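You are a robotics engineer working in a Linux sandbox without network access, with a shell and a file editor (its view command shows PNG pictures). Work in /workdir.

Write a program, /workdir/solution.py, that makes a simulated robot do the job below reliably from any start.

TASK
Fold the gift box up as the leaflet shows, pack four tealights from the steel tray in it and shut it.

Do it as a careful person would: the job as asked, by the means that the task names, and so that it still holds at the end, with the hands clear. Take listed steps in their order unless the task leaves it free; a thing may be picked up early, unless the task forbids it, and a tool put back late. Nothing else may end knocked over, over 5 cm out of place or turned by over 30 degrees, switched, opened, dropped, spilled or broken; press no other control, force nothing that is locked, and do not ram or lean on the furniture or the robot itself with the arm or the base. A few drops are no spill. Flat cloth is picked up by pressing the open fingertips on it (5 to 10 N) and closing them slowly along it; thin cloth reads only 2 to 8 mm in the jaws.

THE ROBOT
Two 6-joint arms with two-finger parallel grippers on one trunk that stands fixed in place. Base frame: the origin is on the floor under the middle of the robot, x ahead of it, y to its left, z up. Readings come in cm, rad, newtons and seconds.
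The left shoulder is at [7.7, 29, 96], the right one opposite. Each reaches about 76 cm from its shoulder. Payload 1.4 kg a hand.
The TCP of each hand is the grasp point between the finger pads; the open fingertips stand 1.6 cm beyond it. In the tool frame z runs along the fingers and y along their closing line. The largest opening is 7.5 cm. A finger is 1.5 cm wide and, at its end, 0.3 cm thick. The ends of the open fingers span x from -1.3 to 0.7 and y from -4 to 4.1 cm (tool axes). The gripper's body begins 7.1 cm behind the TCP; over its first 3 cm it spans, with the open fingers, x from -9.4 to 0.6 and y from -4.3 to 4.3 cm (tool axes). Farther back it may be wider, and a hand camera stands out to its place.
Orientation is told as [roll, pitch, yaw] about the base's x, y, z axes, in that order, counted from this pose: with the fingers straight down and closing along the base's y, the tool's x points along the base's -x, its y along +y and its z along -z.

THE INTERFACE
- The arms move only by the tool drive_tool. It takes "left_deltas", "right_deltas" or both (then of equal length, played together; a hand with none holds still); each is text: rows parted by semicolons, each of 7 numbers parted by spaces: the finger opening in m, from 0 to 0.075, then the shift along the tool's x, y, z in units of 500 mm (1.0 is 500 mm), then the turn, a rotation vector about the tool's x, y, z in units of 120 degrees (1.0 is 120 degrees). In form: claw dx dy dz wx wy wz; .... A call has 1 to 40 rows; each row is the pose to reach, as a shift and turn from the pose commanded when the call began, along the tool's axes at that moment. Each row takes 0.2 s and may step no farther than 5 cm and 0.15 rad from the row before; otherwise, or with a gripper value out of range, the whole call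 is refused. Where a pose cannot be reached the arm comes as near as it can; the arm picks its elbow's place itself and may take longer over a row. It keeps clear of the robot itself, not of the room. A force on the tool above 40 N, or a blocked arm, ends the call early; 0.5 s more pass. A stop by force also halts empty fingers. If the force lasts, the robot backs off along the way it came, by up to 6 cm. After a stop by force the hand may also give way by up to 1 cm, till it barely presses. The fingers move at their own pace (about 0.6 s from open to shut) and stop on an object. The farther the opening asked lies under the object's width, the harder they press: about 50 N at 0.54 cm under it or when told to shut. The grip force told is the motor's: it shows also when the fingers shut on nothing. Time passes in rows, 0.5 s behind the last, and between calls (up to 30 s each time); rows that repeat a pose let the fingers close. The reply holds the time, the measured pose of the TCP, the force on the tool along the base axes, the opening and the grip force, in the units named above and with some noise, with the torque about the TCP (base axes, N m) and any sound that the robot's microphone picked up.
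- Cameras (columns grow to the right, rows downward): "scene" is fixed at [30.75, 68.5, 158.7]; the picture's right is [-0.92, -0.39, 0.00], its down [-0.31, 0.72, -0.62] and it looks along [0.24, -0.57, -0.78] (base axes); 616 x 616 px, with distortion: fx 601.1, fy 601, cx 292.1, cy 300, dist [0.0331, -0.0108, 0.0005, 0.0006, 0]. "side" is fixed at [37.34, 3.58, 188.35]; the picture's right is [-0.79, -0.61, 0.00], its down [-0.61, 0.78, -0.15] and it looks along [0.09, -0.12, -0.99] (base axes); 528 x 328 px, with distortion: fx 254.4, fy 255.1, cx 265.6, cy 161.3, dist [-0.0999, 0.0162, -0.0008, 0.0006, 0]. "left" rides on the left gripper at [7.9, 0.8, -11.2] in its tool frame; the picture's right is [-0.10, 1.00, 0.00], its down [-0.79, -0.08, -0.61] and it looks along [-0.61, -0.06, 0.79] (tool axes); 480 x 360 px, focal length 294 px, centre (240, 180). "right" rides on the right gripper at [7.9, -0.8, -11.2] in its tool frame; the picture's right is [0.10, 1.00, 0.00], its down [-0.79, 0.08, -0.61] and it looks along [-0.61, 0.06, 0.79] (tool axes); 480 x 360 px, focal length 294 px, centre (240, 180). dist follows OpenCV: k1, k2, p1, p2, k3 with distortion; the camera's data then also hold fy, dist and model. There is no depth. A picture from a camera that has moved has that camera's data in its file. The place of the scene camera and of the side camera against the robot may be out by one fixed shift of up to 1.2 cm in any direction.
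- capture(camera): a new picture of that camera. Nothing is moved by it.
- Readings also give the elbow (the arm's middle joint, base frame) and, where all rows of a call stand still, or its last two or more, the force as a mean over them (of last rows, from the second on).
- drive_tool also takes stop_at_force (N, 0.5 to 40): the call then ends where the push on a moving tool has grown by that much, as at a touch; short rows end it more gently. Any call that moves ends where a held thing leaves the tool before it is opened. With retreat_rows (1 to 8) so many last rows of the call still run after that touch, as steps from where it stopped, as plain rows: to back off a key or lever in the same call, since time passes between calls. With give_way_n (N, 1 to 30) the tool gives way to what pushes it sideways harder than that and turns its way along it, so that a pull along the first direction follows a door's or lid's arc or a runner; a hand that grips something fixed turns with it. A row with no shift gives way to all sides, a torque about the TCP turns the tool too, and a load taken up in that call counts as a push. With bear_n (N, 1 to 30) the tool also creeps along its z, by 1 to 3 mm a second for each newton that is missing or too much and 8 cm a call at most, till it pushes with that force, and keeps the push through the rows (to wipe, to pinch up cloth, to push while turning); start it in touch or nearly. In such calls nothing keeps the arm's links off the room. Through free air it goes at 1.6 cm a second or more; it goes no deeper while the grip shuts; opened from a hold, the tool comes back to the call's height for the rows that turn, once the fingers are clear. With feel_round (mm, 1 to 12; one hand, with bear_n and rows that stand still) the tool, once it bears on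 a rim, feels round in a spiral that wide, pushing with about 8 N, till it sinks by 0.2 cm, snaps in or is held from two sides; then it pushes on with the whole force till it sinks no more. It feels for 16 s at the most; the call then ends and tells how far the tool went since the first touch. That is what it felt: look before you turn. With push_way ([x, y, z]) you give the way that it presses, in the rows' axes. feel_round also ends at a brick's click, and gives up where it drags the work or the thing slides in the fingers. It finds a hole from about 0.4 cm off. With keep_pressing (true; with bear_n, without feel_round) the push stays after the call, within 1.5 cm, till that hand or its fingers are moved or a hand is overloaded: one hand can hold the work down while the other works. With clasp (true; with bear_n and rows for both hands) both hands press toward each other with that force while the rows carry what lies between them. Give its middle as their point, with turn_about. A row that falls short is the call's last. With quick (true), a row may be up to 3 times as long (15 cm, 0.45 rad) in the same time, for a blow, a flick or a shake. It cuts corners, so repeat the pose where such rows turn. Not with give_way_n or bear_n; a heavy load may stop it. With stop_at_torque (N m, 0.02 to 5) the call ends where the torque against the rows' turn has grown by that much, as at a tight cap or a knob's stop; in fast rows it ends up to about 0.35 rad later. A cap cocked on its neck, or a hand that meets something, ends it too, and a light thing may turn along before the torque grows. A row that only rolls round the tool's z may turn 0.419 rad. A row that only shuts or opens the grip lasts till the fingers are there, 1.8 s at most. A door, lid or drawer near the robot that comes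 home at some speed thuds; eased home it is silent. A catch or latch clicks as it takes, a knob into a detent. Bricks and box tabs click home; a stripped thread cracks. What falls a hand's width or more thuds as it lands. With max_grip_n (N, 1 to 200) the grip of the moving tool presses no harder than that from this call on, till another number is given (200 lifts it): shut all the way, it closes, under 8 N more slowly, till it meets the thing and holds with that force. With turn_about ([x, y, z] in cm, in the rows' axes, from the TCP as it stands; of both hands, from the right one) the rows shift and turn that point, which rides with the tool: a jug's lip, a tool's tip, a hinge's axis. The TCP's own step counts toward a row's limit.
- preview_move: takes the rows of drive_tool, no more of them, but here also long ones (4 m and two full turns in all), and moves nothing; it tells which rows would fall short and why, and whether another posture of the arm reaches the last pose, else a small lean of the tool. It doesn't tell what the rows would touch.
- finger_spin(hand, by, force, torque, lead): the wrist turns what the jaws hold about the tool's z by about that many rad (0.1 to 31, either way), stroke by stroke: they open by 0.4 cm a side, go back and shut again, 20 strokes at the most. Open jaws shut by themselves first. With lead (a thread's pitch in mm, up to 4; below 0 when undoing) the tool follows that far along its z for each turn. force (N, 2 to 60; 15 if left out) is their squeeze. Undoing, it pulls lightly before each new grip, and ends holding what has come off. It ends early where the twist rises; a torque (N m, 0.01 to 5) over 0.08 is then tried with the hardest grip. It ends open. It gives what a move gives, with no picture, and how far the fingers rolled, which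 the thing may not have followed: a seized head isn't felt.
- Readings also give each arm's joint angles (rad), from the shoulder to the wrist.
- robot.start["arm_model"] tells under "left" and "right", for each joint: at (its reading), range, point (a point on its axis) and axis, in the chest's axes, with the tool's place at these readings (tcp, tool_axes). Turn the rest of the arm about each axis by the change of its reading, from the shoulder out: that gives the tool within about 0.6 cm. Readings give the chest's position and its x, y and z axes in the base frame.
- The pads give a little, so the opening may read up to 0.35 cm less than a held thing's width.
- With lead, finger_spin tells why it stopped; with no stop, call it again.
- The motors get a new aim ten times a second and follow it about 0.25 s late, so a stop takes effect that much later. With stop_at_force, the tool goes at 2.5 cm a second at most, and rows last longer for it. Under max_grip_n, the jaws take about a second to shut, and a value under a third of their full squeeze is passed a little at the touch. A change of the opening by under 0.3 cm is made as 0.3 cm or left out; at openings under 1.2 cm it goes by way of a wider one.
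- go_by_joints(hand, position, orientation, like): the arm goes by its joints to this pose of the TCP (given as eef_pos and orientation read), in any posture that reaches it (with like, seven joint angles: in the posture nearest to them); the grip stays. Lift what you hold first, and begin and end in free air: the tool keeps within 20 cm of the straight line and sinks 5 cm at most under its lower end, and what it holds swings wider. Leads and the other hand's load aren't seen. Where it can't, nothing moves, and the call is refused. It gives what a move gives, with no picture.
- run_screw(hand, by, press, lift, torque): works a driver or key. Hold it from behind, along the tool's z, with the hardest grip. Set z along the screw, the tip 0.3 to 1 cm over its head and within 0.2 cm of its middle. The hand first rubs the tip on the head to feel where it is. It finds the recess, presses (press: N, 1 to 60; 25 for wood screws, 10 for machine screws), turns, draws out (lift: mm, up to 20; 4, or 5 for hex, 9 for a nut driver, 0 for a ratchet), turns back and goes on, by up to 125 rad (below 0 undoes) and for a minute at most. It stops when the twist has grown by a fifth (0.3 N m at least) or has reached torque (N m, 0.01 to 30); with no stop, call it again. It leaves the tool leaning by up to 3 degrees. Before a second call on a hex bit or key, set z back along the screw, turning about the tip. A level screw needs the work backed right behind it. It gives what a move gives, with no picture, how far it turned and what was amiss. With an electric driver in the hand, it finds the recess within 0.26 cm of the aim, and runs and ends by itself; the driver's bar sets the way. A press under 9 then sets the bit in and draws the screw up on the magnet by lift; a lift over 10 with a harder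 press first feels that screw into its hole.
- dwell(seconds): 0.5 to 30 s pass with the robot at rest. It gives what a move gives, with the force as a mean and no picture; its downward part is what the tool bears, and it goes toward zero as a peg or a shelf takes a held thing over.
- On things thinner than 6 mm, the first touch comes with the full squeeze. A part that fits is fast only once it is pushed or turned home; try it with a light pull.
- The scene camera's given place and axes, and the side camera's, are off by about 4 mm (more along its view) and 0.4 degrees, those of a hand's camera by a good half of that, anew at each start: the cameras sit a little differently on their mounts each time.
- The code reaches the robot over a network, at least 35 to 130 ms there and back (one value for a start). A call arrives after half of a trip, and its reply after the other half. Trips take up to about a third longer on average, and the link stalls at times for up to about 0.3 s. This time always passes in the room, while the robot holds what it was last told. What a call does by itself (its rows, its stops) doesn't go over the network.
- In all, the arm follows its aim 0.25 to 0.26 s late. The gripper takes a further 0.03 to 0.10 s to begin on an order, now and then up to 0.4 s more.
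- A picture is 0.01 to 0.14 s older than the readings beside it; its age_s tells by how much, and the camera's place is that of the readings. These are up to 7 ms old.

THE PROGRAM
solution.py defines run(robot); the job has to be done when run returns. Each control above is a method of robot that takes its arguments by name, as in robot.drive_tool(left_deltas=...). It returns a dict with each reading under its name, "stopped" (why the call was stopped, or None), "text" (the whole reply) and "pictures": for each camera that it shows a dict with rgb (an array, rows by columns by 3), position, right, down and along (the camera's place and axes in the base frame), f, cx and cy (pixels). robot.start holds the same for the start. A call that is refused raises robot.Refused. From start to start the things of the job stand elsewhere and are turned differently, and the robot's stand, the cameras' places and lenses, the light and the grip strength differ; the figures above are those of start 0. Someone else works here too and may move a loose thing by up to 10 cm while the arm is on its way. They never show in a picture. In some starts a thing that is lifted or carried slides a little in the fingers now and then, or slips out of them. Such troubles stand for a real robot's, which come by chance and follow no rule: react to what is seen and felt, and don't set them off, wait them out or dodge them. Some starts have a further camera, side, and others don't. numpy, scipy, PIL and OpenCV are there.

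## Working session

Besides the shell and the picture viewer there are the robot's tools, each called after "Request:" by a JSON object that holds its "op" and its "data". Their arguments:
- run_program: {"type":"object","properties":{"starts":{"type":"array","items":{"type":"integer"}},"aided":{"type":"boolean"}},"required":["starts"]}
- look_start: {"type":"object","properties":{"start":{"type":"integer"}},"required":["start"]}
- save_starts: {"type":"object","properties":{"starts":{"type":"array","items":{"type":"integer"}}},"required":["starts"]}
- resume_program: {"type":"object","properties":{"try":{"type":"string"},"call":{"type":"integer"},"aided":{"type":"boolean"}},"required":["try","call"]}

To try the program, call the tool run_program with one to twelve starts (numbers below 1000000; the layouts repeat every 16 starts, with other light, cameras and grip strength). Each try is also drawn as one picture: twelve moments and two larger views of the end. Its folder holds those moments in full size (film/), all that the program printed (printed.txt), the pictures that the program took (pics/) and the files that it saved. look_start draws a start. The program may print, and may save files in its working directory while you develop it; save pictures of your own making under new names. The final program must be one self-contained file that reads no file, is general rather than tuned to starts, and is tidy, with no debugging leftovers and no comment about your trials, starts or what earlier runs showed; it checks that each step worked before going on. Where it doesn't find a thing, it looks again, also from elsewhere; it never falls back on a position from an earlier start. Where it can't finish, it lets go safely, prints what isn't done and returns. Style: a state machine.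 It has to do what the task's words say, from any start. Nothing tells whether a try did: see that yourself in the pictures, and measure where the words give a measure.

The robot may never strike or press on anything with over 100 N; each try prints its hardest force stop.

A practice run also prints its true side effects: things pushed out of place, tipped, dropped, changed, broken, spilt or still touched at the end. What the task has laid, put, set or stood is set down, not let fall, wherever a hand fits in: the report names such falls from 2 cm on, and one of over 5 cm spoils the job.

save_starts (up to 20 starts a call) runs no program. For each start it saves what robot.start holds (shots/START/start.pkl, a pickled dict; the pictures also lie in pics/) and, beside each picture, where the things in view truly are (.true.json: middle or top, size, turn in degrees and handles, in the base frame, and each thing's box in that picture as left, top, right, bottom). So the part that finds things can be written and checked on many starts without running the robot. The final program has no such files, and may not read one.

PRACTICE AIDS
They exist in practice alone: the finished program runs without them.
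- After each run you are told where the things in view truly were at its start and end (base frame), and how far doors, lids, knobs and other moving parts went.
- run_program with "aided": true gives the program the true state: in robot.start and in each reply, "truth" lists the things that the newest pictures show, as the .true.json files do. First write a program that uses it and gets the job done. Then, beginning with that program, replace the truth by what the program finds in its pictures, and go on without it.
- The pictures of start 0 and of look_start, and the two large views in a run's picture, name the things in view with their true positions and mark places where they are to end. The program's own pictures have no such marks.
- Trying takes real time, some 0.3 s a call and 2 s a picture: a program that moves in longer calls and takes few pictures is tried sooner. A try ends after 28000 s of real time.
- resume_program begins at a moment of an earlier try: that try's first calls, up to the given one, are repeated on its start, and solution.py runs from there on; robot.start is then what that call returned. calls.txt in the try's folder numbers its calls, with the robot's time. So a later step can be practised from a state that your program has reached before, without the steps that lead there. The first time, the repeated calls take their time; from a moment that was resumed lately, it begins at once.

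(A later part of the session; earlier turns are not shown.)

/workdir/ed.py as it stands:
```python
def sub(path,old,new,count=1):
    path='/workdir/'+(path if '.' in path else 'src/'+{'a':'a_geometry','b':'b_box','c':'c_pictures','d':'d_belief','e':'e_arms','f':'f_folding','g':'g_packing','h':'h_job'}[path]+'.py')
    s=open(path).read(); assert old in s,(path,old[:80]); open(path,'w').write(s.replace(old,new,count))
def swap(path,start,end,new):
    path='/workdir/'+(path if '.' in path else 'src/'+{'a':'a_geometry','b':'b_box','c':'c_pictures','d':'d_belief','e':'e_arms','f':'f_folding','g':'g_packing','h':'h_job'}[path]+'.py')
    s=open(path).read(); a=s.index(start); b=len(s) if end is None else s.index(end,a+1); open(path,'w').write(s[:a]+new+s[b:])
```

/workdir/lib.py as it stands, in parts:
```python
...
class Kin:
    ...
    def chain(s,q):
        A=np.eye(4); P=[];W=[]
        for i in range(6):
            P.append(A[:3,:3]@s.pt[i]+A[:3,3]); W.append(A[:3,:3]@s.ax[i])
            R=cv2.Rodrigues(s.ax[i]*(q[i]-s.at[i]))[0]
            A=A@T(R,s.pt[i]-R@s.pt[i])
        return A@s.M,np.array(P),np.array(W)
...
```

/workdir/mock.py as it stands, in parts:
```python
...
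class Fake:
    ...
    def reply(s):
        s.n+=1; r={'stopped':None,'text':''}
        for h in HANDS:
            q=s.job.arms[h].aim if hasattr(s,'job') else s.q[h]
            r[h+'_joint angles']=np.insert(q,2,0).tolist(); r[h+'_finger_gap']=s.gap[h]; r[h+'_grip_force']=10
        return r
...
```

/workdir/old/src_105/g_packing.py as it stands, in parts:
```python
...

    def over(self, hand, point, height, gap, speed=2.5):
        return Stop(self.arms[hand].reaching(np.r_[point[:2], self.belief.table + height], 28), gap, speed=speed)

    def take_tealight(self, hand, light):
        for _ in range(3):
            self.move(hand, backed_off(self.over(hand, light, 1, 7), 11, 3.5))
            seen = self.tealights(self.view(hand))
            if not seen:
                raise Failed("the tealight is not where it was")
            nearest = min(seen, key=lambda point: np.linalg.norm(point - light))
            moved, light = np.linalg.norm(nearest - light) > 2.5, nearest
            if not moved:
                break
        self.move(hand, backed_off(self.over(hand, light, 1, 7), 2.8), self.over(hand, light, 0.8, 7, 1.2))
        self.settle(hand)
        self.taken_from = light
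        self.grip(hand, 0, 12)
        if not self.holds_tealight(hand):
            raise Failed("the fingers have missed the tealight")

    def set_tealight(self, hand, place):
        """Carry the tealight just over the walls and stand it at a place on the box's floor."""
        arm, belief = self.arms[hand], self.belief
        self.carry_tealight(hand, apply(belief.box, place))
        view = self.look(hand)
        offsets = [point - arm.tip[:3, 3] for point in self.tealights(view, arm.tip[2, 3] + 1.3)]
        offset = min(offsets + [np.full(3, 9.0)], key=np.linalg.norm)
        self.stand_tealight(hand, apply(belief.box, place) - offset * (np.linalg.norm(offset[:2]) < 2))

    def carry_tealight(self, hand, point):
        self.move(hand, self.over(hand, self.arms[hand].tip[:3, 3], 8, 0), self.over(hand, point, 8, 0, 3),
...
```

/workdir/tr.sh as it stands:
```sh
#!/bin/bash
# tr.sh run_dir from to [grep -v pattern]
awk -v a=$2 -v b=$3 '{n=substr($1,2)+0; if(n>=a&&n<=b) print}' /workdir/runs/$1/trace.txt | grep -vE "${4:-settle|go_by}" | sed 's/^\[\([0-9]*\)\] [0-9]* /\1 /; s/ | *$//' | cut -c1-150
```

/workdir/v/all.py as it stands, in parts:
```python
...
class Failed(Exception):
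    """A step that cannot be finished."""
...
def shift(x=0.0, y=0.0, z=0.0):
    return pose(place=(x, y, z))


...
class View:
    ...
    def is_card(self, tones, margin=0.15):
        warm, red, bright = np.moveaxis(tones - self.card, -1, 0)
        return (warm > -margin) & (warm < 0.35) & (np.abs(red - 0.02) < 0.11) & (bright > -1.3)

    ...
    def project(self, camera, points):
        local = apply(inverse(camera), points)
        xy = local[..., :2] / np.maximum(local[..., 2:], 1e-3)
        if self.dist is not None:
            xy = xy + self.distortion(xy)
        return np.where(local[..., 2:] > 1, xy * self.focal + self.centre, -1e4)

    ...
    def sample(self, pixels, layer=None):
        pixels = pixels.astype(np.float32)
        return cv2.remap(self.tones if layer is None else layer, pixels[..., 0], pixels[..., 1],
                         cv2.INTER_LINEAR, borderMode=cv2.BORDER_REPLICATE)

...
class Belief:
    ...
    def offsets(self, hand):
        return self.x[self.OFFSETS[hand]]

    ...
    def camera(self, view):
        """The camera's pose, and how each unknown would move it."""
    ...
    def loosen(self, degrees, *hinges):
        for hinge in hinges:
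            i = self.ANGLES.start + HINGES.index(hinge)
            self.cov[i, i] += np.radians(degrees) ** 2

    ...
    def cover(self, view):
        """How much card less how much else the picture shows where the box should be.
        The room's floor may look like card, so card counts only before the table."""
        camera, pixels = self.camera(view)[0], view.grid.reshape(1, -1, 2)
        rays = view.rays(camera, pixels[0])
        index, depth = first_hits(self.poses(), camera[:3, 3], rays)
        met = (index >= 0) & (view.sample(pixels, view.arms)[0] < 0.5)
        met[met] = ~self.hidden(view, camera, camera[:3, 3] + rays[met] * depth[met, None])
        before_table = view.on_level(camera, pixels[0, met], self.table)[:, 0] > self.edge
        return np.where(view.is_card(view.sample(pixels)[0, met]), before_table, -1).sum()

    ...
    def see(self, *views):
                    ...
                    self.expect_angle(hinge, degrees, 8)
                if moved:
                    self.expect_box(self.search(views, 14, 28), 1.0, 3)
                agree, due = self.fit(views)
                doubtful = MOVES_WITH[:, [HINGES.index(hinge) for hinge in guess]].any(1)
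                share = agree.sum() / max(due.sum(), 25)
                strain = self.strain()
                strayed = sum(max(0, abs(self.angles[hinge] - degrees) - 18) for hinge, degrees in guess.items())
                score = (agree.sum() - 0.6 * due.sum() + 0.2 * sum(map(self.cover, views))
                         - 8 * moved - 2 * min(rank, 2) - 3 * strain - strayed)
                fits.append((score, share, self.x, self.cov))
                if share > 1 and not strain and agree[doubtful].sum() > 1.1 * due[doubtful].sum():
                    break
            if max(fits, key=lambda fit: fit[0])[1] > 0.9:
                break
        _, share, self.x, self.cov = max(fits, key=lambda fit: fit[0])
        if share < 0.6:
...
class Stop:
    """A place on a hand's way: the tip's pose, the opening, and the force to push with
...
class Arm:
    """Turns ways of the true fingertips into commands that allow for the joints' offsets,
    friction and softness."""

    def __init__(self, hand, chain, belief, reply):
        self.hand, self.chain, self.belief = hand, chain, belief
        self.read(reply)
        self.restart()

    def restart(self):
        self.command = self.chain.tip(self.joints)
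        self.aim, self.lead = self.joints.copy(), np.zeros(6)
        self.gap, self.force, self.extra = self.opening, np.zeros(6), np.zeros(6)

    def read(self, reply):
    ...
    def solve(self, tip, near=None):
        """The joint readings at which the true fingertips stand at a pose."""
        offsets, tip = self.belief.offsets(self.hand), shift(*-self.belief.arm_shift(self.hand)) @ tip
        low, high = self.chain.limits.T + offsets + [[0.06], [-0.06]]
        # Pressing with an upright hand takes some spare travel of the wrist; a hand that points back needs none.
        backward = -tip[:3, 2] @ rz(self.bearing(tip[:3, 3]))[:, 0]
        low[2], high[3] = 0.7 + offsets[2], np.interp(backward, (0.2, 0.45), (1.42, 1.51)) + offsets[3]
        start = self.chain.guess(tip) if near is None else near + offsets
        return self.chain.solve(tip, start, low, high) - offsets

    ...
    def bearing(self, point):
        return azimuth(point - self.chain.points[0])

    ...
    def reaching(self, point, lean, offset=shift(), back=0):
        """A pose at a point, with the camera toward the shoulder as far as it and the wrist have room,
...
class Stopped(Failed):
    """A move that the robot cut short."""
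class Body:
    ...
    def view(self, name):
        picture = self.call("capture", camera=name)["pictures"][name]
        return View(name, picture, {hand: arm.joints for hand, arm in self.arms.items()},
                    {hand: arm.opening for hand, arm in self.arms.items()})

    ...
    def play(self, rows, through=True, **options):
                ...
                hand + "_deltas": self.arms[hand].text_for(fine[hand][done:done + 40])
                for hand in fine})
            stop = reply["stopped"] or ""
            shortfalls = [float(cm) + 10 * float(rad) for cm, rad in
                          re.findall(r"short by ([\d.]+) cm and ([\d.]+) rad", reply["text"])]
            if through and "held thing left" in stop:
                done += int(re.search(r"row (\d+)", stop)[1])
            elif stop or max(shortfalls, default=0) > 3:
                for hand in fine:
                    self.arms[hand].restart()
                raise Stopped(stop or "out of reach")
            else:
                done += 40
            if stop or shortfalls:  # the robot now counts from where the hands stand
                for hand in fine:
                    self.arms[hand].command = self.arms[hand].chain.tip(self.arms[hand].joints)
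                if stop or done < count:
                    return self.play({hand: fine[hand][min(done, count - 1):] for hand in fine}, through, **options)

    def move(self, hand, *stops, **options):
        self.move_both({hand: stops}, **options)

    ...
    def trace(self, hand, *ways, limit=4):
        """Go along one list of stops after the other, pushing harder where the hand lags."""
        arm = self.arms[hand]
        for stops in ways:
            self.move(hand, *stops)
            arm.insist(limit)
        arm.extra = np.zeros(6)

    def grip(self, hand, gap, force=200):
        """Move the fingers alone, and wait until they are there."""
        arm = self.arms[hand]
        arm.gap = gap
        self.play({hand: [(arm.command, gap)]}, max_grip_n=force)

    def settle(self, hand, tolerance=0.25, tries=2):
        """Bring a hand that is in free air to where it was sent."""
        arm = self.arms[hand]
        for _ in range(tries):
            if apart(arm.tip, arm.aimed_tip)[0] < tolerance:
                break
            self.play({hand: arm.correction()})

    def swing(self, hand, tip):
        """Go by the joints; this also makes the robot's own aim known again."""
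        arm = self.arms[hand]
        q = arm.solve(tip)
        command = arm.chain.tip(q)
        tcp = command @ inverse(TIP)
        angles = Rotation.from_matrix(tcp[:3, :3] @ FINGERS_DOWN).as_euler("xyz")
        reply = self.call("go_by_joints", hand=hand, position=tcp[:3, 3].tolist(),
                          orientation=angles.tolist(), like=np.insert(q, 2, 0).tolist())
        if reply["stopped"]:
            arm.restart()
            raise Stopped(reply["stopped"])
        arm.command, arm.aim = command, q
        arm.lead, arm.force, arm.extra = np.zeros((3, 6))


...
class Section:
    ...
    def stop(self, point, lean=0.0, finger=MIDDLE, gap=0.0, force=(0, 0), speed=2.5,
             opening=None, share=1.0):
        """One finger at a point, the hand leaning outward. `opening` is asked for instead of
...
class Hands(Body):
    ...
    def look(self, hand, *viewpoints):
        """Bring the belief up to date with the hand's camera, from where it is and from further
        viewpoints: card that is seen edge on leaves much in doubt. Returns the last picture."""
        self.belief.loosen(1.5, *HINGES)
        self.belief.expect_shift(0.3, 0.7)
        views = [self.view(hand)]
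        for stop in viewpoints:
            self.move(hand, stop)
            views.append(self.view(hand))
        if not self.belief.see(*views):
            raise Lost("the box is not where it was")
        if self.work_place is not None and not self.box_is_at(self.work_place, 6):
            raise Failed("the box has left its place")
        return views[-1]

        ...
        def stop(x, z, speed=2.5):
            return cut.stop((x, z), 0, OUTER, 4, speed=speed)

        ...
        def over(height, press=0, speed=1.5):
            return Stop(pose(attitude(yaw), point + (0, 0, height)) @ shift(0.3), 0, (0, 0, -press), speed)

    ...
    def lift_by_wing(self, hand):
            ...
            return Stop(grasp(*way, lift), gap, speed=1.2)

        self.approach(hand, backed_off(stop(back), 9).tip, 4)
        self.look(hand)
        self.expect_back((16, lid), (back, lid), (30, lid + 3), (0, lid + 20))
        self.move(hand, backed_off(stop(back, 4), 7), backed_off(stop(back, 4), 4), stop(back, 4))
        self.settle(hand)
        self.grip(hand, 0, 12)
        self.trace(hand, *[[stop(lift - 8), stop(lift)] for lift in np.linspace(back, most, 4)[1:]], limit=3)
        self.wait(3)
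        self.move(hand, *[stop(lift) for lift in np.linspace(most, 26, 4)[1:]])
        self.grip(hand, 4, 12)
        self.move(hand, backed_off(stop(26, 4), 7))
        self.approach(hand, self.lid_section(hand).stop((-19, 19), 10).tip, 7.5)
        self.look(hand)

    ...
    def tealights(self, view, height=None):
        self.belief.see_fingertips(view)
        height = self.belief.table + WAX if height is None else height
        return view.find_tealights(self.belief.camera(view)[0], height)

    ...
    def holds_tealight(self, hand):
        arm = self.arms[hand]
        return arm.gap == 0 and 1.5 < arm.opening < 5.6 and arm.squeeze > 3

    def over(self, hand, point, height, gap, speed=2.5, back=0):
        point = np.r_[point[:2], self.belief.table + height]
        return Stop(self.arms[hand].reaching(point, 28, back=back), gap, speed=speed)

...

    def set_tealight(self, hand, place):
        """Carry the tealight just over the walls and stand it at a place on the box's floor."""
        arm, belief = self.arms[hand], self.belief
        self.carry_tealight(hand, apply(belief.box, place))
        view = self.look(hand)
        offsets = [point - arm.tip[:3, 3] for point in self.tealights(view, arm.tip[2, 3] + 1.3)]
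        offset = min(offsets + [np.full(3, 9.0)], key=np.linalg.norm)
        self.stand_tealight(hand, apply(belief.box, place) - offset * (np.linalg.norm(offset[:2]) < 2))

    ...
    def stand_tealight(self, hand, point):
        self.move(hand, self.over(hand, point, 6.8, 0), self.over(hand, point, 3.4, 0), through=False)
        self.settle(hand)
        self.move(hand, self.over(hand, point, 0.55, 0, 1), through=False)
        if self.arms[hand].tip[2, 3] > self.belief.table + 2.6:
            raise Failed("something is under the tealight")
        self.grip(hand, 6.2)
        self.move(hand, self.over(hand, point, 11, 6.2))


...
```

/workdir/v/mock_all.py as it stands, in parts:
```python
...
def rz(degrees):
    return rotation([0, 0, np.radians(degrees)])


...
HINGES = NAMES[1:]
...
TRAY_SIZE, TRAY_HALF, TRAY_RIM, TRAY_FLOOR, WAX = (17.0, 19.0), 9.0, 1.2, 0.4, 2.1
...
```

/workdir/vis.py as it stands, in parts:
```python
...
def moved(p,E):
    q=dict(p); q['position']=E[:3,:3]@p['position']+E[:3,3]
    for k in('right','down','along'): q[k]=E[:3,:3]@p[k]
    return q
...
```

```bash
cd /workdir; cat src/c_pictures.py | sed -n 1,175p
```

```text
# ---------------------------------------------------------------- pictures

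# Kinds of edges: card before the table, card before card, the dark cut face, and a crease.
FREE, BACKED, CUT, CREASE = range(4)
TWIN_CREASES = [NAMES.index("rim"), NAMES.index("inner")]  # too close together to be told apart


class View:
    """A picture with its lens, and the arm readings that go with it."""

    def __init__(self, name, picture, joints, gaps):
        self.name, self.joints, self.gaps, self.slot = name, joints, gaps, 0
        self.rgb = picture["rgb"]
        axes = np.c_[picture["right"], picture["down"], picture["along"]]
        self.told = pose(Rotation.from_matrix(axes).as_matrix(), picture["position"])
        self.focal = np.array([picture["f"], picture.get("fy", picture["f"])])
        self.centre = np.array([picture["cx"], picture["cy"]]) - 0.5
        self.dist = picture.get("dist")
        light = np.log(cv2.GaussianBlur(self.rgb.astype(np.float32), (0, 0), 0.7) + 8)
        # Red over blue, red over green and brightness, all as logarithms.
        self.tones = np.dstack([light[..., 0] - light[..., 2], light[..., 0] - light[..., 1],
                                light.mean(-1)])
        self.card = self.card_tone()
        self.grid = np.dstack(np.mgrid[3:self.rgb.shape[0]:6, 3:self.rgb.shape[1]:6][::-1])
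        self.arms = np.zeros(self.rgb.shape[:2], np.float32)  # 1 where the robot is in the way

    def card_tone(self):
        tones = self.tones.reshape(-1, 3)[::7]
        warm, red, bright = tones.T
        brown = (warm > 0.25) & (warm < 0.85) & (red > 0.08) & (red < 0.33) & (bright > 4.3)
        if brown.sum() < 30:
            return np.array([0.48, 0.18, 5.0])
        tone = np.array([np.percentile(warm[brown], 70, method="nearest"), 0, 0])
        for _ in range(3):
            tone = np.median(tones[brown & (np.abs(warm - tone[0]) < 0.09)], 0)
        return tone

    def is_card(self, tones, margin=0.15):
        warm, red, bright = np.moveaxis(tones - self.card, -1, 0)
        return (warm > -margin) & (warm < 0.35) & (np.abs(red - 0.02) < 0.11) & (bright > -1.3)

    def card_or_table(self, tones):
        """1 for card, -1 for anything else that is as bright, 0 for what is dark."""
        return np.where(self.is_card(tones), 1.0, -1.0 * (tones[..., 2] > self.card[2] - 0.4))

    def is_grey(self, tones):
        warm, _, bright = np.moveaxis(tones - self.card, -1, 0)
        return (bright < -0.45) & (warm < -0.15)

    def distortion(self, xy):
        k1, k2, p1, p2, k3 = self.dist
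        x, y = xy[..., 0], xy[..., 1]
        r = np.minimum(x * x + y * y, 3.0)
        gain = k1 * r + k2 * r ** 2 + k3 * r ** 3
        return np.stack([x * gain + 2 * p1 * x * y + p2 * (r + 2 * x * x),
                         y * gain + p1 * (r + 2 * y * y) + 2 * p2 * x * y], -1)

    def project(self, camera, points):
        local = apply(inverse(camera), points)
        xy = local[..., :2] / np.maximum(local[..., 2:], 1e-3)
        if self.dist is not None:
            xy = xy + self.distortion(xy)
        return np.where(local[..., 2:] > 1, xy * self.focal + self.centre, -1e4)

    def rays(self, camera, pixels):
        seen = xy = (np.asarray(pixels, float) - self.centre) / self.focal
        if self.dist is not None:
            for _ in range(8):
                xy = seen - self.distortion(xy)
        return xy @ camera[:3, :2].T + camera[:3, 2]

    def inside(self, pixels, margin=4):
        size = np.array(self.rgb.shape[1::-1])
        return ((pixels > margin) & (pixels < size - 1 - margin)).all(-1)

    def sample(self, pixels, layer=None):
        pixels = pixels.astype(np.float32)
        return cv2.remap(self.tones if layer is None else layer, pixels[..., 0], pixels[..., 1],
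                         cv2.INTER_LINEAR, borderMode=cv2.BORDER_REPLICATE)

    def chart(self, camera, grid):
        """The tones at a grid of points, and which of those lie in the picture."""
        pixels = self.project(camera, grid)
        return self.sample(pixels), self.inside(pixels)

    def card_edges(self, camera, poses):
        """The card's edges and creases that should show: points, pixels, outward normals in the
        picture, panel indices, kinds, and pixels per cm."""
        parts = [(apply(poses[name], panel.samples), panel.tangents @ poses[name][:3, :3].T,
                  np.tile(poses[name][:3, 2], (len(panel.samples), 1)), panel.on_crease,
                  np.full(len(panel.samples), i)) for i, (name, panel) in enumerate(PANELS.items())]
        parts = [np.concatenate(part) for part in zip(*parts)]
        shown = self.inside(self.project(camera, parts[0]), 6)
        points, tangents, faces, creased, index = (part[shown] for part in parts)
        sight, outward = points - camera[:3, 3], np.cross(tangents, faces)
        scales = self.focal[0] / (sight @ camera[:3, 2])
        facing = -(sight * outward).sum(1) / np.linalg.norm(np.cross(sight, tangents), axis=1)
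        from_above = (sight * faces).sum(1) < 0
        cut = ~creased & (facing * CARD * scales > 1.6)
        height = np.select([cut, creased & from_above], [0.5, 1], from_above != (facing > 0))
        points = points + faces * CARD * height[:, None]
        pixels = self.project(camera, points)
        along = self.project(camera, points + 0.05 * tangents) - pixels
        along /= np.linalg.norm(along, axis=1)[:, None] + 1e-9
        normals = np.c_[-along[:, 1], along[:, 0]] * np.where(from_above, 1, -1)[:, None]
        steps = np.array([np.where(cut, 0, np.where(creased, -0.3 * scales, -1)),
                          np.full(len(cut), 2.5), np.full(len(cut), 5.0)])
        probes = (pixels + steps[..., None] * normals).reshape(-1, 2)
        hit, depth = (a.reshape(3, -1) for a in first_hits(poses, camera[:3, 3], self.rays(camera, probes)))
        kinds = np.select([
            (hit[0] != index) | (depth[0] < self.focal[0] / scales - 1.5),
            cut & (hit[1] != PARENTS[index]) & ((hit[2] < 0) | (depth[2] > depth[0] + 0.6) | (hit[2] == index)),
            (hit[1] < 0) & (hit[2] < 0),
            (hit[1] >= 0) & (hit[2] >= 0) & (depth[1] > depth[0] + 2),
            creased & from_above & (hit[2] == PARENTS[index]) & (scales > 6) & ~np.isin(index, TWIN_CREASES)],
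            [-1, CUT, FREE, BACKED, CREASE], -1)
        keep = kinds >= 0
        if keep.any():
            keep &= self.sample(pixels[None], self.arms)[0] < 0.5
        return [a[keep] for a in (points, pixels, normals, index, kinds, scales)]

    def find_edges(self, pixels, normals, kinds, scales, reach):
        """How far along its normal each edge is found, and whether it is found."""
        steps = np.arange(-reach - 12, reach + 12.01, 0.5)
        lines = pixels[:, None] + steps[:, None] * normals[:, None]
        along = (np.c_[-normals[:, 1], normals[:, 0]] * np.clip(0.15 * scales, 0.75, 3)[:, None])[:, None]
        strips = np.array([self.sample(lines + k * along) for k in (-2, -1, 0, 1, 2)])
        tones, free = strips.mean(0), self.sample(lines, self.arms) < 0.5
        bends = np.abs(strips[:3, ..., 2] - 2 * strips[1:4, ..., 2] + strips[2:, ..., 2]).mean(0)
        rows, middle = np.arange(len(pixels))[:, None], np.arange(24, len(steps) - 24)

        def at(offset, layer=tones):
            return layer[rows, middle + np.round(2 * np.reshape(offset, (-1, 1))).astype(int)]

        near, far, change = (at(-3) + at(-2)) / 2, (at(3) + at(2)) / 2, at(1) - at(-1)
        onto_table = self.is_card(near) & (near[..., 0] - far[..., 0] > 0.1)
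        width = np.clip(np.where(kinds == CUT, 0.27, 0.45) * scales, 2.5, 12)
        before, after = at(-width), at(width)
        dip = (np.minimum(before, after) - (at(-width / 3) + at(0) + at(width / 3)) / 3)[..., 2]
        flutes = (sum(at(width * k / 6, bends) for k in range(-2, 3)) / 5
                  - np.maximum(at(-width, bends), at(width, bends)) - 0.04)
        score = at(0, free) * np.choose(kinds[:, None], [
            onto_table * (np.maximum(change[..., 2], -0.5 * change[..., 2]) + 0.5 * (near - far)[..., 0]
                          - 0.3 * change[..., 0]),
            (self.is_card(near) & self.is_card(far)) * np.abs(change[..., 2]) * 1.4,
            (self.is_card(before) | self.is_card(after)) * (0.6 * np.maximum(dip, 0) + 1.5 * np.maximum(flutes, 0)),
            (self.is_card(before) & self.is_card(after) & (dip < 0.3)) * dip * 3])
        steps = steps[middle]
        best = np.argmax(score * (1 - 0.4 * (steps / reach) ** 2), 1)
        peak = np.clip(best, 1, len(steps) - 2)
        a, b, c = (score[rows[:, 0], peak + k] for k in (-1, 0, 1))
        fine = np.clip(0.5 * (c - a) / np.maximum(2 * b - a - c, 1e-6), -0.5, 0.5)
        return steps[peak] + 0.5 * fine, (best == peak) & (b > 0.1)

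    def on_level(self, camera, pixels, height):
        """Where the pixels' rays meet a level plane."""
        rays = self.rays(camera, pixels)
        return camera[:3, 3] + rays * (height - camera[2, 3]) / np.minimum(rays[..., 2:], -0.05)

    def find_tealights(self, camera, height):
        """The middles of pale discs of wax in pink rings, the wax lying at that height."""
        warm, red, _ = np.moveaxis(self.tones, -1, 0)
        pink = (red > 0.4) & (red > warm + 0.03)
        labels, count = ndimage.label(ndimage.binary_fill_holes(pink) & ~pink)
        middles = []
        for i, window in enumerate(ndimage.find_objects(labels)):
            rows, columns = np.nonzero(labels[window] == i + 1)
            if len(rows) < 6:
                continue
            pixels = np.c_[columns + window[1].start, rows + window[0].start]
            points = self.on_level(camera, pixels, height)
            radii = 2 * np.sqrt(np.maximum(np.linalg.eigvalsh(np.cov(points[:, :2].T)), 0))
            if radii[0] > 0.65 * radii[1] and 0.8 < radii.mean() < 2.0:
```

```bash
cd /workdir; cat ed.py; sed -n 175,182p src/c_pictures.py; grep -n "WAX" src/*.py | head -4; grep -n "def heading" -A4 src/*.py; grep -n "def on_panels" -A22 src/*.py; python t_wax.py 107_start15 107_start30 107_start0 107_start20 107_start25 106_start1 106_start3 2>&1 | cut -c1-170; grep -n "tuck_front\|roll_front\|TROUBLE\|trouble" runs/107_start28/log.txt | head -12 | cut -c1-200; ls runs/107_start28/cp | tr '\n' ' '; grep -n -i "raise_lid\|trouble\|lift_by" runs/107_start21/log.txt | head | cut -c1-220
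```

```text
def sub(path,old,new,count=1):
    path='/workdir/'+(path if '.' in path else 'src/'+{'a':'a_geometry','b':'b_box','c':'c_pictures','d':'d_belief','e':'e_arms','f':'f_folding','g':'g_packing','h':'h_job'}[path]+'.py')
    s=open(path).read(); assert old in s,(path,old[:80]); open(path,'w').write(s.replace(old,new,count))
def swap(path,start,end,new):
    path='/workdir/'+(path if '.' in path else 'src/'+{'a':'a_geometry','b':'b_box','c':'c_pictures','d':'d_belief','e':'e_arms','f':'f_folding','g':'g_packing','h':'h_job'}[path]+'.py')
    s=open(path).read(); a=s.index(start); b=len(s) if end is None else s.index(end,a+1); open(path,'w').write(s[:a]+new+s[b:])
            if radii[0] > 0.65 * radii[1] and 0.8 < radii.mean() < 2.0:
                middles.append(points.mean(0))
        return middles

    def find_fingertip(self, expected):
        """The end of a dark finger that enters the picture from below, or None."""
        left, top = np.round(expected).astype(int) - 16
        bright = self.tones[top:top + 40, left:left + 33, 2]
src/c_pictures.py:197:TRAY_SIZE, TRAY_HALF, TRAY_RIM, TRAY_FLOOR, WAX = (17.0, 19.0), 9.0, 1.2, 0.4, 2.1
src/g_packing.py:157:        height = self.belief.table + WAX if height is None else height
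src/h_job.py:6:PLACES = [np.array([x, y, WAX]) for y in (-2.7, 3.5) for x in (-3.1, 3.1)]  # in the box's frame
src/h_job.py:137:        lights = [light for view in views for light in view.find_tealights(belief.camera(view)[0], belief.table + WAX)]
src/b_box.py:106:def heading(degrees):
src/b_box.py-107-    """In the upright plane across a crease (x inward, z up): where a panel folded so far points."""
src/b_box.py-108-    return np.array([-cos(degrees), sin(degrees)])
src/b_box.py-109-
src/b_box.py-110-
src/b_box.py:111:def on_panels(folds, lengths, off=CARD / 2):
src/b_box.py-112-    """In that plane: the end of a row of panels, moved `off` the last one's outer face."""
src/b_box.py-113-    total = np.cumsum(folds)
src/b_box.py-114-    return [0, CARD / 2] + heading(total) @ lengths + off * heading(total[-1] - 90)
src/b_box.py-115-
src/b_box.py-116-
src/b_box.py-117-def on_inner_wall(front, roll, along, off=CARD / 2):
src/b_box.py-118-    rim = min(0.7 * roll, 85)
src/b_box.py-119-    return on_panels([front, rim, roll - rim], [WALL, RIM, along], off)
src/b_box.py-120-
src/b_box.py-121-
src/b_box.py-122-def on_lid(back, lid, along, off=CARD / 2):
src/b_box.py-123-    return on_panels([back, lid], [WALL, along], off)
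107_start15 far n25 1.481~0.010 1.404~0.007 | mid n14 1.415~0.017 1.373~0.011 | near n1 1.367~0.000 1.344~0.000 |
107_start30 far n9 1.465~0.013 1.408~0.017 | mid n5 1.420~0.013 1.385~0.007 | near n1 1.330~0.000 1.306~0.000 |
107_start0 far n20 1.456~0.007 1.390~0.011 | mid n9 1.433~0.016 1.395~0.011 | near n2 1.357~0.004 1.332~0.007 |
107_start20 far n21 1.441~0.010 1.392~0.014 | mid n8 1.419~0.007 1.387~0.015 | near n2 1.385~0.000 1.356~0.003 |
107_start25 far n21 1.439~0.010 1.389~0.012 | mid n8 1.419~0.015 1.387~0.010 | near n4 1.387~0.034 1.365~0.031 |
106_start1 far n21 1.492~0.019 1.408~0.009 | mid n8 1.457~0.016 1.405~0.008 | near n4 1.415~0.027 1.377~0.021 |
106_start11 far n20 1.509~0.014 1.417~0.008 | mid n9 1.477~0.020 1.417~0.010 | near n4 1.437~0.020 1.384~0.017 |
106_start13
106_start15
106_start3 far n20 1.449~0.011 1.406~0.010 | mid n9 1.444~0.013 1.415~0.009 | near n3 1.403~0.034 1.360~0.030 |
17:TROUBLE Stopped stopped in row 11 (left hand): the force on the tool passed its limit at 40 N (the readings are from after the stop); the commanded pose is now the measured one in raise_first_side/
66:== roll_front_wall (call 324, t 543, real 640)
68:[340] tuck_front le 95/121 x2 box -0.1 0.1 -0 z0.2 | rim=24~6(39)* in=25~5(2)*
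69:   [354] roll_front_wall/tuck_front !! ['stopped in row 2 (left hand): the held thing left the tool']
70:   [359] roll_front_wall/tuck_front !! ['stopped in row 7 (left hand): the force on the tool passed its limit at 40 N (the readings are from after the stop)']
71:TROUBLE Stopped stopped in row 7 (left hand): the force on the tool passed its limit at 40 N (the readings are from after the stop); the commanded pose is now the measured one in roll_front_wall/tu
72:== roll_front_wall (call 363, t 593, real 701)
75:[383] tuck_front le 97/90 x1 box -0.2 -0.0 -0 z0.2 |
76:[415] tuck_front le 175/173 x2 box -0.0 0.1 0 z0.2 | fr=49~2(51)
77:== roll_front_wall (call 415, t 663, real 785)
79:[431] tuck_front le 92/91 x1 box -0.1 -0.2 -0 z0.2 |
80:   [449] roll_front_wall/tuck_front !! ['stopped in row 8 (left hand): the force on the tool passed its limit at 40 N (the readings are from after the stop)']
000_find_things.pkl 007_move_tray_aside.pkl 025_move_tray_aside.pkl 028_raise_first_side.pkl 049_raise_first_side.pkl 085_raise_far_side.pkl 134_raise_near_side.pkl 220_fold_front_ears.pkl 285_raise_front_wall.pkl 299_raise_front_wall.pkl 324_raise_front_wall.pkl 324_roll_front_wall.pkl 363_roll_front_wall.pkl 415_roll_front_wall.pkl 453_roll_front_wall.pkl 505_roll_front_wall.pkl 552_roll_front_wall.pkl 600_roll_front_wall.pkl 647_roll_front_wall.pkl 694_roll_front_wall.pkl 741_roll_front_wall.pkl 136:== raise_lid (call 665, t 1086, real 1271)
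138:[675] lift_by_wing ri 102/120 x2 box 0.2 0.2 -0 z0.3 |
139:   [681] raise_lid/lift_by_wing !! ['right hand out of reach, approached as far as the arm can: row 1 (row 1: the arm would meet the other arm; short by 0.5 cm and 0.017 rad)']
140:   [683] raise_lid/lift_by_wing !! ['right hand out of reach, approached as far as the arm can: row 1 (row 1: the arm would meet the other arm; short by 2.1 cm and 0.105 rad)']
141:TROUBLE Stopped out of reach in raise_lid/lift_by_wing/move
143:== raise_lid (call 687, t 1116, real 1318)
145:[698] lift_by_wing ri 102/126 x2 box 0.2 0.1 0 z0.3 |
146:   [704] raise_lid/lift_by_wing !! ['right hand out of reach, approached as far as the arm can: row 1 (row 1: the arm would meet the other arm; short by 0.7 cm and 0.017 rad)']
147:   [706] raise_lid/lift_by_wing !! ['right hand out of reach, approached as far as the arm can: row 1 (row 1: the arm would meet the other arm; short by 2.2 cm and 0.087 rad)']
148:TROUBLE Stopped out of reach in raise_lid/lift_by_wing/move
```

```bash
cd /workdir; cp -r src old/src_107b; cat > e1.py <<'E'
from ed import *
sub('d','view.is_card(view.sample(pixels)[0, met]), before_table','view.is_card(view.sample(pixels)[0, met], 0.1), before_table')
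sub('d','0.2 * sum(map(self.cover','0.4 * sum(map(self.cover')
# joint limits
swap('e','        low, high = self.chain.limits.T + offsets + [[0.06]','        start = self.chain.guess','''        low, high = self.chain.limits.T + [np.maximum(offsets, 0) + 0.06, np.minimum(offsets, 0) - 0.06]
        # Pressing with an upright hand takes some spare travel of the wrist, unless it points back.
        backward = -tip[:3, 2] @ rz(self.bearing(tip[:3, 3]))[:, 0]
        low[2] = 0.7 + offsets[2]
        high[3] = min(1.46, np.interp(backward, (0.2, 0.45), (1.42, 1.51)) + offsets[3])
''')
# desync
sub('e','''    friction and softness."""

''','''    friction and softness."""

    astray = False  # after a move that was cut short, the robot's own aim is not known exactly

''')
sub('e','''                for hand in fine:
                    self.arms[hand].restart()
                raise Stopped(stop or "out of reach")''','''                for hand in fine:
                    self.arms[hand].restart()
                    self.arms[hand].astray = True
                raise Stopped(stop or "out of reach")''')
sub('e','''                    self.arms[hand].command = self.arms[hand].chain.tip(self.arms[hand].joints)
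''','''                    arm = self.arms[hand]
                    arm.command, arm.astray = arm.chain.tip(arm.joints), True
''')
sub('e','''        if reply["stopped"]:
            arm.restart()
''','''        arm.astray = bool(reply["stopped"])
        if arm.astray:
            arm.restart()
''')
sub('f','''        self.belief.loosen(1.5, *HINGES)
''','''        if self.arms[hand].astray:
            with suppress(self.robot.Refused):
                self.swing(hand, self.arms[hand].aimed_tip)
        self.belief.loosen(1.5, *HINGES)
''')
# tealights
sub('c','''                middles.append(points.mean(0))
        return middles
''','''                middles.append(self.ranged(camera, points.mean(0)))
        return middles

    def ranged(self, camera, middle):
        """From near by, the width of a disc of wax tells best how far along the line of sight it lies."""
        sight = middle - camera[:3, 3]
        if np.linalg.norm(sight) > 32:
            return middle
        across, steps = np.cross([0, 0, 1], sight), np.linspace(-2, 2, 161)
        line = self.project(camera, middle + steps[:, None] * across / np.linalg.norm(across))
        green = self.sample(line[None], self.rgb[..., 1].astype(np.float32))[0]
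        wax, ring = np.median(green[np.abs(steps) < 1]), np.median(green[np.abs(steps) > 1.6])
        pale = np.clip(2 * (green - ring) / max(wax - ring, 1) - 0.5, 0, 1)
        share = WAX_WIDTH / (np.maximum(pale, np.abs(steps) < 0.8).sum() * 0.025)
        return camera[:3, 3] + sight * share if abs(share - 1) < 0.1 else middle
''')
sub('c','TRAY_SIZE, TRAY_HALF, TRAY_RIM, TRAY_FLOOR, WAX = (17.0, 19.0), 9.0, 1.2, 0.4, 2.1','TRAY_SIZE, TRAY_HALF, TRAY_RIM, TRAY_FLOOR = (17.0, 19.0), 9.0, 1.2, 0.4\nWAX, WAX_WIDTH = 2.1, 2.81  # of a tealight: how high over the table its wax lies, and how wide')
swap('g','    def over(self, hand, point','    def set_tealight','''    def over(self, hand, point, height, gap, speed=2.5):
        point = np.r_[point[:2], self.belief.table + height]
        return Stop(self.arms[hand].reaching(point, 28), gap, speed=speed)

    def take_tealight(self, hand, light):
        """Go down on a tealight, looking at it twice on the way, and anew if it has been moved."""
        def before(distance, speed=2.5):
            tip = self.arms[hand].reaching(light - (0, 0, 1.2), 28, shift(-0.3), back=11)
            return Stop(tip @ shift(z=-distance), 6.5, speed=speed)

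        looks = 0
        for _ in range(5):
            self.move(hand, before((11, 4.5)[looks], 3))
            seen = self.tealights(self.view(hand))
            if not seen:
                raise Failed("the tealight is not where it was")
            nearest = min(seen, key=lambda point: np.linalg.norm(point - light))
            looks, light = (looks + 1) * int(np.linalg.norm(nearest - light) < 2.5), nearest
            if looks == 2:
                break
        else:
            raise Failed("the tealight does not keep its place")
        self.move(hand, before(3), before(0, 1.2))
        self.settle(hand)
        self.taken_from = light
        self.grip(hand, 0, 12)
        if not self.holds_tealight(hand):
            raise Failed("the fingers have missed the tealight")

''')
sub('g','self.over(hand, point, 0.55, 0, 1)','self.over(hand, point, 0.4, 0, 1)')
# lid
sub('g','''        self.trace(hand, *[[stop(lift - 8), stop(lift)] for lift in np.linspace(back, most, 4)[1:]], limit=3)
''','''        with suppress(Stopped):  # the other arm may bar the last of the way
            self.trace(hand, *[[stop(lift - 8), stop(lift)] for lift in np.linspace(back, most, 4)[1:]], limit=3)
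''')
E
python e1.py; ./tr.sh 107_start21 665 712 | cut -c1-230 | head -60; cat mock.py | head -60
```

```text
668 hold_front/approach l 0.0,-8.2,10.2 err 0.0,0.1,0.2 g4.0 N0 F3
670 raise_lid/hold_front l 0.5,-8.5,1.7 err 0.5,-0.2,0.2 g4.0 N0 F1
672 raise_lid/hold_front l 0.1,-8.2,1.5 err 0.1,0.1,0.0 g0.9 N24 F2 | rim=81 | 36.8 6.7 179
674 lift_by_wing/approach r 6.7,18.2,10.9 err 0.1,-0.0,-0.1 g4.0 N0 F2
676 raise_lid/lift_by_wing r 7.6,18.8,2.1 err 0.1,0.3,0.1 g4.0 N0 F2
678 lift_by_wing/grip r 7.6,18.3,2.0 err 0.1,-0.2,0.0 g0.2 N13 F4 | w+=95
679 raise_lid/lift_by_wing r 7.7,17.7,4.8 err 0.2,0.4,-0.4 g0.3 N13 F5 | bk=13 lid=-2 | 36.8 6.7 179 tilt 2
680 raise_lid/lift_by_wing r 7.6,15.6,7.6 err 0.1,0.5,-0.2 g0.3 N14 F7 | bk=31 lid=-0 rim=82 | 36.8 6.8 179 tilt 2
681 raise_lid/lift_by_wing r 7.6,14.9,8.2 err 0.1,2.8,-1.3 g0.3 N14 F8 | bk=36
682 lift_by_wing/wait dwell
683 raise_lid/lift_by_wing r 7.5,14.9,8.2 err 0.0,-1.6,1.9 g0.2 N13 F6
684 recover/let_go l 0.1,-8.5,1.6 err -0.0,-0.0,0.1 g2.9 N0 F2 | bk=30 in=98 lid=4 | 36.9 7.2 179 tilt 3
685 let_go/rise l 0.1,-8.4,9.4 err -0.1,0.0,-1.6 g2.9 N0 F3
686 recover/let_go r 7.2,13.9,8.5 err -0.3,-0.7,0.3 g2.2 N0 F5 | bk=8 lid=-3 | 36.9 7.2 179
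687 let_go/rise r 7.2,14.1,11.1 err -0.3,-0.6,0.1 g2.2 N0 F1
690 hold_front/approach l 0.1,-8.4,9.8 err 0.1,-0.1,-0.2 g4.0 N0 F4
692 raise_lid/hold_front l 0.5,-8.3,1.6 err 0.5,0.0,0.1 g4.0 N0 F2
695 raise_lid/hold_front l 0.0,-8.3,1.5 err 0.0,0.0,-0.0 g0.9 N28 F4 | in=98
697 lift_by_wing/approach r 6.8,17.0,12.8 err 0.0,-0.0,0.1 g4.0 N0 F4
699 raise_lid/lift_by_wing r 7.9,17.9,3.8 err 0.4,-0.1,0.1 g4.0 N0 F3
701 lift_by_wing/grip r 7.4,18.0,3.9 err -0.2,0.0,0.1 g0.2 N51 F3 | w+=94 | 37.0 7.2 179
702 raise_lid/lift_by_wing r 7.6,16.9,6.0 err 0.0,0.3,-0.2 g0.2 N13 F6 | bk=21 lid=-4
703 raise_lid/lift_by_wing r 7.5,15.0,8.0 err -0.0,0.4,-0.2 g0.2 N13 F8 | bk=34 lid=-2 | 37.0 7.3 179 tilt 1
704 raise_lid/lift_by_wing r 7.6,14.9,8.1 err 0.0,2.8,-1.4 g0.2 N13 F8
705 lift_by_wing/wait dwell
706 raise_lid/lift_by_wing r 7.6,14.8,8.2 err 0.0,-1.8,1.9 g0.2 N13 F6
707 recover/let_go l 0.2,-8.5,1.5 err -0.0,0.0,0.0 g2.9 N0 F0 | bk=29 in=97 lid=3 | 37.1 7.7 179 tilt 3
708 let_go/rise l 0.1,-8.4,9.4 err -0.1,0.1,-1.6 g2.9 N0 F3
709 recover/let_go r 7.3,14.2,8.4 err -0.2,-0.3,0.1 g2.2 N0 F4 | bk=9 lid=-3 | 37.1 7.7 179
710 let_go/rise r 7.3,14.0,10.9 err -0.3,-0.5,-0.1 g2.2 N0 F3
"""Kinematic mock: catches exceptions, shortfalls and clearances."""
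import glob,pickle,json,time,sys,traceback
exec(compile(''.join(open(f).read() for f in sorted(glob.glob('/workdir/src/*.py'))),'/workdir/v/mock_all.py','exec'))
open('/workdir/v/mock_all.py','w').write(''.join(open(f).read() for f in sorted(glob.glob('/workdir/src/*.py'))))
np.set_printoptions(linewidth=200,suppress=True,precision=1)
from collections import defaultdict
def where():
    st=[f.name for f in traceback.extract_stack() if f.filename.endswith('mock_all.py') and f.name not in('run','call','play','move','move_both','trace','steps','<dictcomp>','<listcomp>')]
    return '/'.join(st[:3])
class Fake:
    class Refused(Exception): pass
    def __init__(s,k):
        s.start=pickle.load(open(f'shots/{k}/start.pkl','rb')); st=s.start
        chest=pose(np.array(st['chest axes']).T,st['chest position'])
        s.ch={h:Chain(st['arm_model'][h],chest) for h in HANDS}
        s.q={h:np.array(st[h+'_joint angles'])[JOINTS] for h in HANDS}; s.gap={h:7.5 for h in HANDS}
        s.cmd={h:s.ch[h].tip(s.q[h]) for h in HANDS}; s.n=0; s.t=0; s.pics=0; s.worst=defaultdict(dict); s.time=Counter()
        s.tr={}
        for f in glob.glob(f'shots/{k}/pics/*.true.json'):
            for t in json.load(open(f))['things']: s.tr[t['name']]=t
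    def note(s,kind,v,lim,sign=1):
        if sign*v>sign*lim:
            w=where(); s.worst[w][kind]=sign*max(sign*v,sign*s.worst[w].get(kind,v))
    def reply(s):
        s.n+=1; r={'stopped':None,'text':''}
        for h in HANDS:
            q=s.job.arms[h].aim if hasattr(s,'job') else s.q[h]
            r[h+'_joint angles']=np.insert(q,2,0).tolist(); r[h+'_finger_gap']=s.gap[h]; r[h+'_grip_force']=10
        return r
    def check(s):
        sp={h:s.job.belief.arm_spheres(h,s.q[h]) for h in HANDS}
        s.note('arms',clearance(sp['left'],sp['right']),1.5,-1)
        if s.n>0: s.note('wrist_y',apply(s.ch['right'].tip(s.q['right']),WRIST)[1],-38.7,-1)
        for h in HANDS:
            c,r=sp[h]; c=c[:13]; r=r[:13]
            d=np.linalg.norm(np.maximum(0,np.maximum([-20,-36,87]-c,c-[14.5,36,93])),axis=1)-r
            s.note('chest',d.min(),1.5,-1)
    def drive_tool(s,**a):
        rows={h:[np.array(r.split(),float) for r in a[h+'_deltas'].split(';')] for h in HANDS if h+'_deltas' in a}
        org={h:s.cmd[h]@inverse(TIP) for h in rows}; n=len(next(iter(rows.values()))); assert n<=40
        for i in range(n):
            for h in rows:
                r=rows[h][i]; m=org[h]@pose(rotation(r[4:]*np.radians(120)),r[1:4]*50)@TIP
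                d,an=apart(m@inverse(TIP),s.cmd[h]@inverse(TIP)); assert d<5 and an<.15,(d,an)
                s.cmd[h]=m; s.q[h]=s.ch[h].solve(m,s.q[h],*s.ch[h].limits.T); d,an=apart(m,s.ch[h].tip(s.q[h])); s.note('cmdshort',d+10*an,0.3)
                s.gap[h]=r[0]*100
                if 'slide_tray' in where() and s.gap[h]<0.2: s.gap[h]=0.2
                if 'tealight' in where() and s.gap[h]<1: s.gap[h]=4.7
            s.check()
        dt=0.2*n+0.65; s.t+=dt; s.time[where().split('/')[0]]+=dt
        return s.reply()
    def go_by_joints(s,hand,position,orientation,like):
        q0=s.q[hand]; q1=np.array(like)[JOINTS]; be=s.job.belief
        for u in np.linspace(0,1,8):
            s.q[hand]=q0+u*(q1-q0); s.check()
            c,r=be.arm_spheres(hand,s.q[hand]); card=np.vstack([apply(m,PANELS[n].samples) for n,m in be.poses().items()])
            s.note('swingcard',clearance((c,r),(card,0)),1.0,-1)
        s.cmd[hand]=s.ch[hand].tip(q1); s.job.arms[hand].aim=q1
        dt=1+np.abs(q1-q0).max()/0.7; s.t+=dt; s.time[where().split('/')[0]]+=dt
        return s.reply()
```

```bash
cd /workdir; sed -n 1,200p dev.py | grep -n "def restore" -A16; grep -n "other arm" runs/10[4-7]_start*/log.txt | cut -c1-190 | head -20; head -c 600 runs/107_start21/calls.txt; ls runs/107_start21/looks | sed -n '/^6[67]/p' | tr '\n' ' '; sed -n 1,25p t_see.py
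```

```text
96:def restore(path,robot):
97-    global SPY
98-    job,name,n,truth=pickle.load(open(path,'rb')); SPY=job.robot=Spy(robot,n); SPY.truth={**truth,**SPY.truth}; SPY.job=job
99-    for k,v in Job(SPY).__dict__.items(): job.__dict__.setdefault(k,v)
100-    pad(job.belief)
101-    return job,name
102-def drive(job,state,until=None,troubles=3,limit=2500,repeats=4):
103-    """The solution's own loop, with a log."""
104-    spy=job.robot; trouble=None; visits=Counter(); t0=time.time()
105-    try:
106-        while state is not None and state.__name__!=until:
107-            name=state.__name__; visits[name]+=1
108-            if visits[name]>repeats+5*(name=='pack')+5*('front_wall' in name) or spy.last['t']>limit: print('ENOUGH in',name); break
109-            try:
110-                if trouble is not None: job.recover(trouble)
111-                checkpoint(job,name); print('== %s (call %d, t %.0f, real %.0f)'%(name,spy.n,spy.last['t'],time.time()-t0))
112-                state,trouble=state(),None
runs/107_start13/log.txt:140:   [700] raise_lid/lift_by_wing !! ['left hand out of reach, approached as far as the arm can: row 3 (row 3: the arm would meet the other arm; short by 0.6 cm an
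runs/107_start13/log.txt:141:   [702] raise_lid/lift_by_wing !! ['left hand out of reach, approached as far as the arm can: row 1 (row 1: the arm would meet the other arm; short by 0.7 cm an
runs/107_start21/log.txt:139:   [681] raise_lid/lift_by_wing !! ['right hand out of reach, approached as far as the arm can: row 1 (row 1: the arm would meet the other arm; short by 0.5 cm a
runs/107_start21/log.txt:140:   [683] raise_lid/lift_by_wing !! ['right hand out of reach, approached as far as the arm can: row 1 (row 1: the arm would meet the other arm; short by 2.1 cm a
runs/107_start21/log.txt:142:   [685] let_go/rise !! ['left hand out of reach, approached as far as the arm can: row 5 (row 5: the arm would meet the other arm; short by 1.7 cm and 0.0 rad)'
runs/107_start21/log.txt:146:   [704] raise_lid/lift_by_wing !! ['right hand out of reach, approached as far as the arm can: row 1 (row 1: the arm would meet the other arm; short by 0.7 cm a
runs/107_start21/log.txt:147:   [706] raise_lid/lift_by_wing !! ['right hand out of reach, approached as far as the arm can: row 1 (row 1: the arm would meet the other arm; short by 2.2 cm a
runs/107_start21/log.txt:149:   [708] let_go/rise !! ['left hand out of reach, approached as far as the arm can: row 5 (row 5: the arm would meet the other arm; short by 1.8 cm and 0.0 rad)'
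1 1.4 s go_by_joints
2 2.4 s go_by_joints
3 3.4 s go_by_joints
4 3.5 s capture
5 3.6 s capture
6 3.7 s capture
7 3.8 s capture
8 7.1 s go_by_joints
9 8.3 s go_by_joints
10 10.2 s drive_tool
11 10.2 s capture
12 11.3 s go_by_joints
13 12.1 s drive_tool
14 12.2 s capture
15 14.0 s drive_tool
16 14.8 s drive_tool
17 15.6 s drive_tool
18 17.2 s drive_tool
19 18.0 s drive_tool
20 19.5 s drive_tool
21 22.9 s drive_tool
22 23.7 s drive_tool
23 24.5 s drive_tool
24 25.5 s drive_tool
25 26.9 s drive_tool
26 27.9 s go_by_joints
27 29.5 s drive_tool
28 29.6 s capture
29 30.8 s go_by_joints
30 32.3 s go_b665.jpg 665.pkl 669.jpg 669.pkl 675.jpg 675.pkl """Replay saved looks: t_see.py [-d] files"""
import dev; from dev import *
def load(f):
    d=pickle.load(open(f,'rb')); b=Belief(d['belief']['chains']); b.__dict__.update(d['belief']); pad(b); d['views']=[View(*m) for m in d.get('more',[])]+[View(d['name'],d['picture'],d['joints'],d['gaps'])]; return d,b,d['views'][-1]
if __name__=='__main__':
    files=[a for a in sys.argv[1:] if a[0]!='-']; bad=0; errs=[]; t0=time.process_time(); nf=0
    for f in files:
        d,b,v=load(f); dev.FITS.clear(); before=b.angles; G=list(b.guesses[0]); ok=b.see(*d['views']); best=max(dev.FITS,key=lambda f:f[0]-.6*f[1]); nf+=len(dev.FITS)
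        line=compare(b,d['now'],d['box'],{h:(a if h not in G else 999) for h,a in before.items()},lambda h:h in d['fresh'])
        errs+=[b.angles[h]-d['now'][h] for h in G if h in d['fresh'] and h not in('rim','inner')]
        flag='*' in line or not ok; bad+=flag
        tag=f.split('start')[1].replace('/looks/','_')[:-4]
        if flag or '-a' in sys.argv: print(f[5:8],tag,d['where'].split('/')[-2],d['name'][:2],'%d/%d x%d'%(*best,len(dev.FITS)),'' if ok else 'LOST',line)
        if '-d' in sys.argv: cv2.imwrite('v/see_%s.png'%tag,np.hstack([draw(b,v) for v in d['views']]))
    print(len(files),'looks',bad,'flagged; angle rms %.1f'%np.sqrt(np.mean(np.square(errs or [0]))),'fits',nf,'cpu %.0f'%(time.process_time()-t0))
_load=load
def load(f):
    d,b,v=_load(f); import re as _re
    if 'edge' not in d['belief']:
        L=int(_re.search(r'start(\d+)',f)[1])%16
        b.edge=0 if os.environ.get('NOEDGE') else [39,32,19,19,22,16,25,30,35,35,29,29,35,33,32,36][L]
    return d,b,v
```

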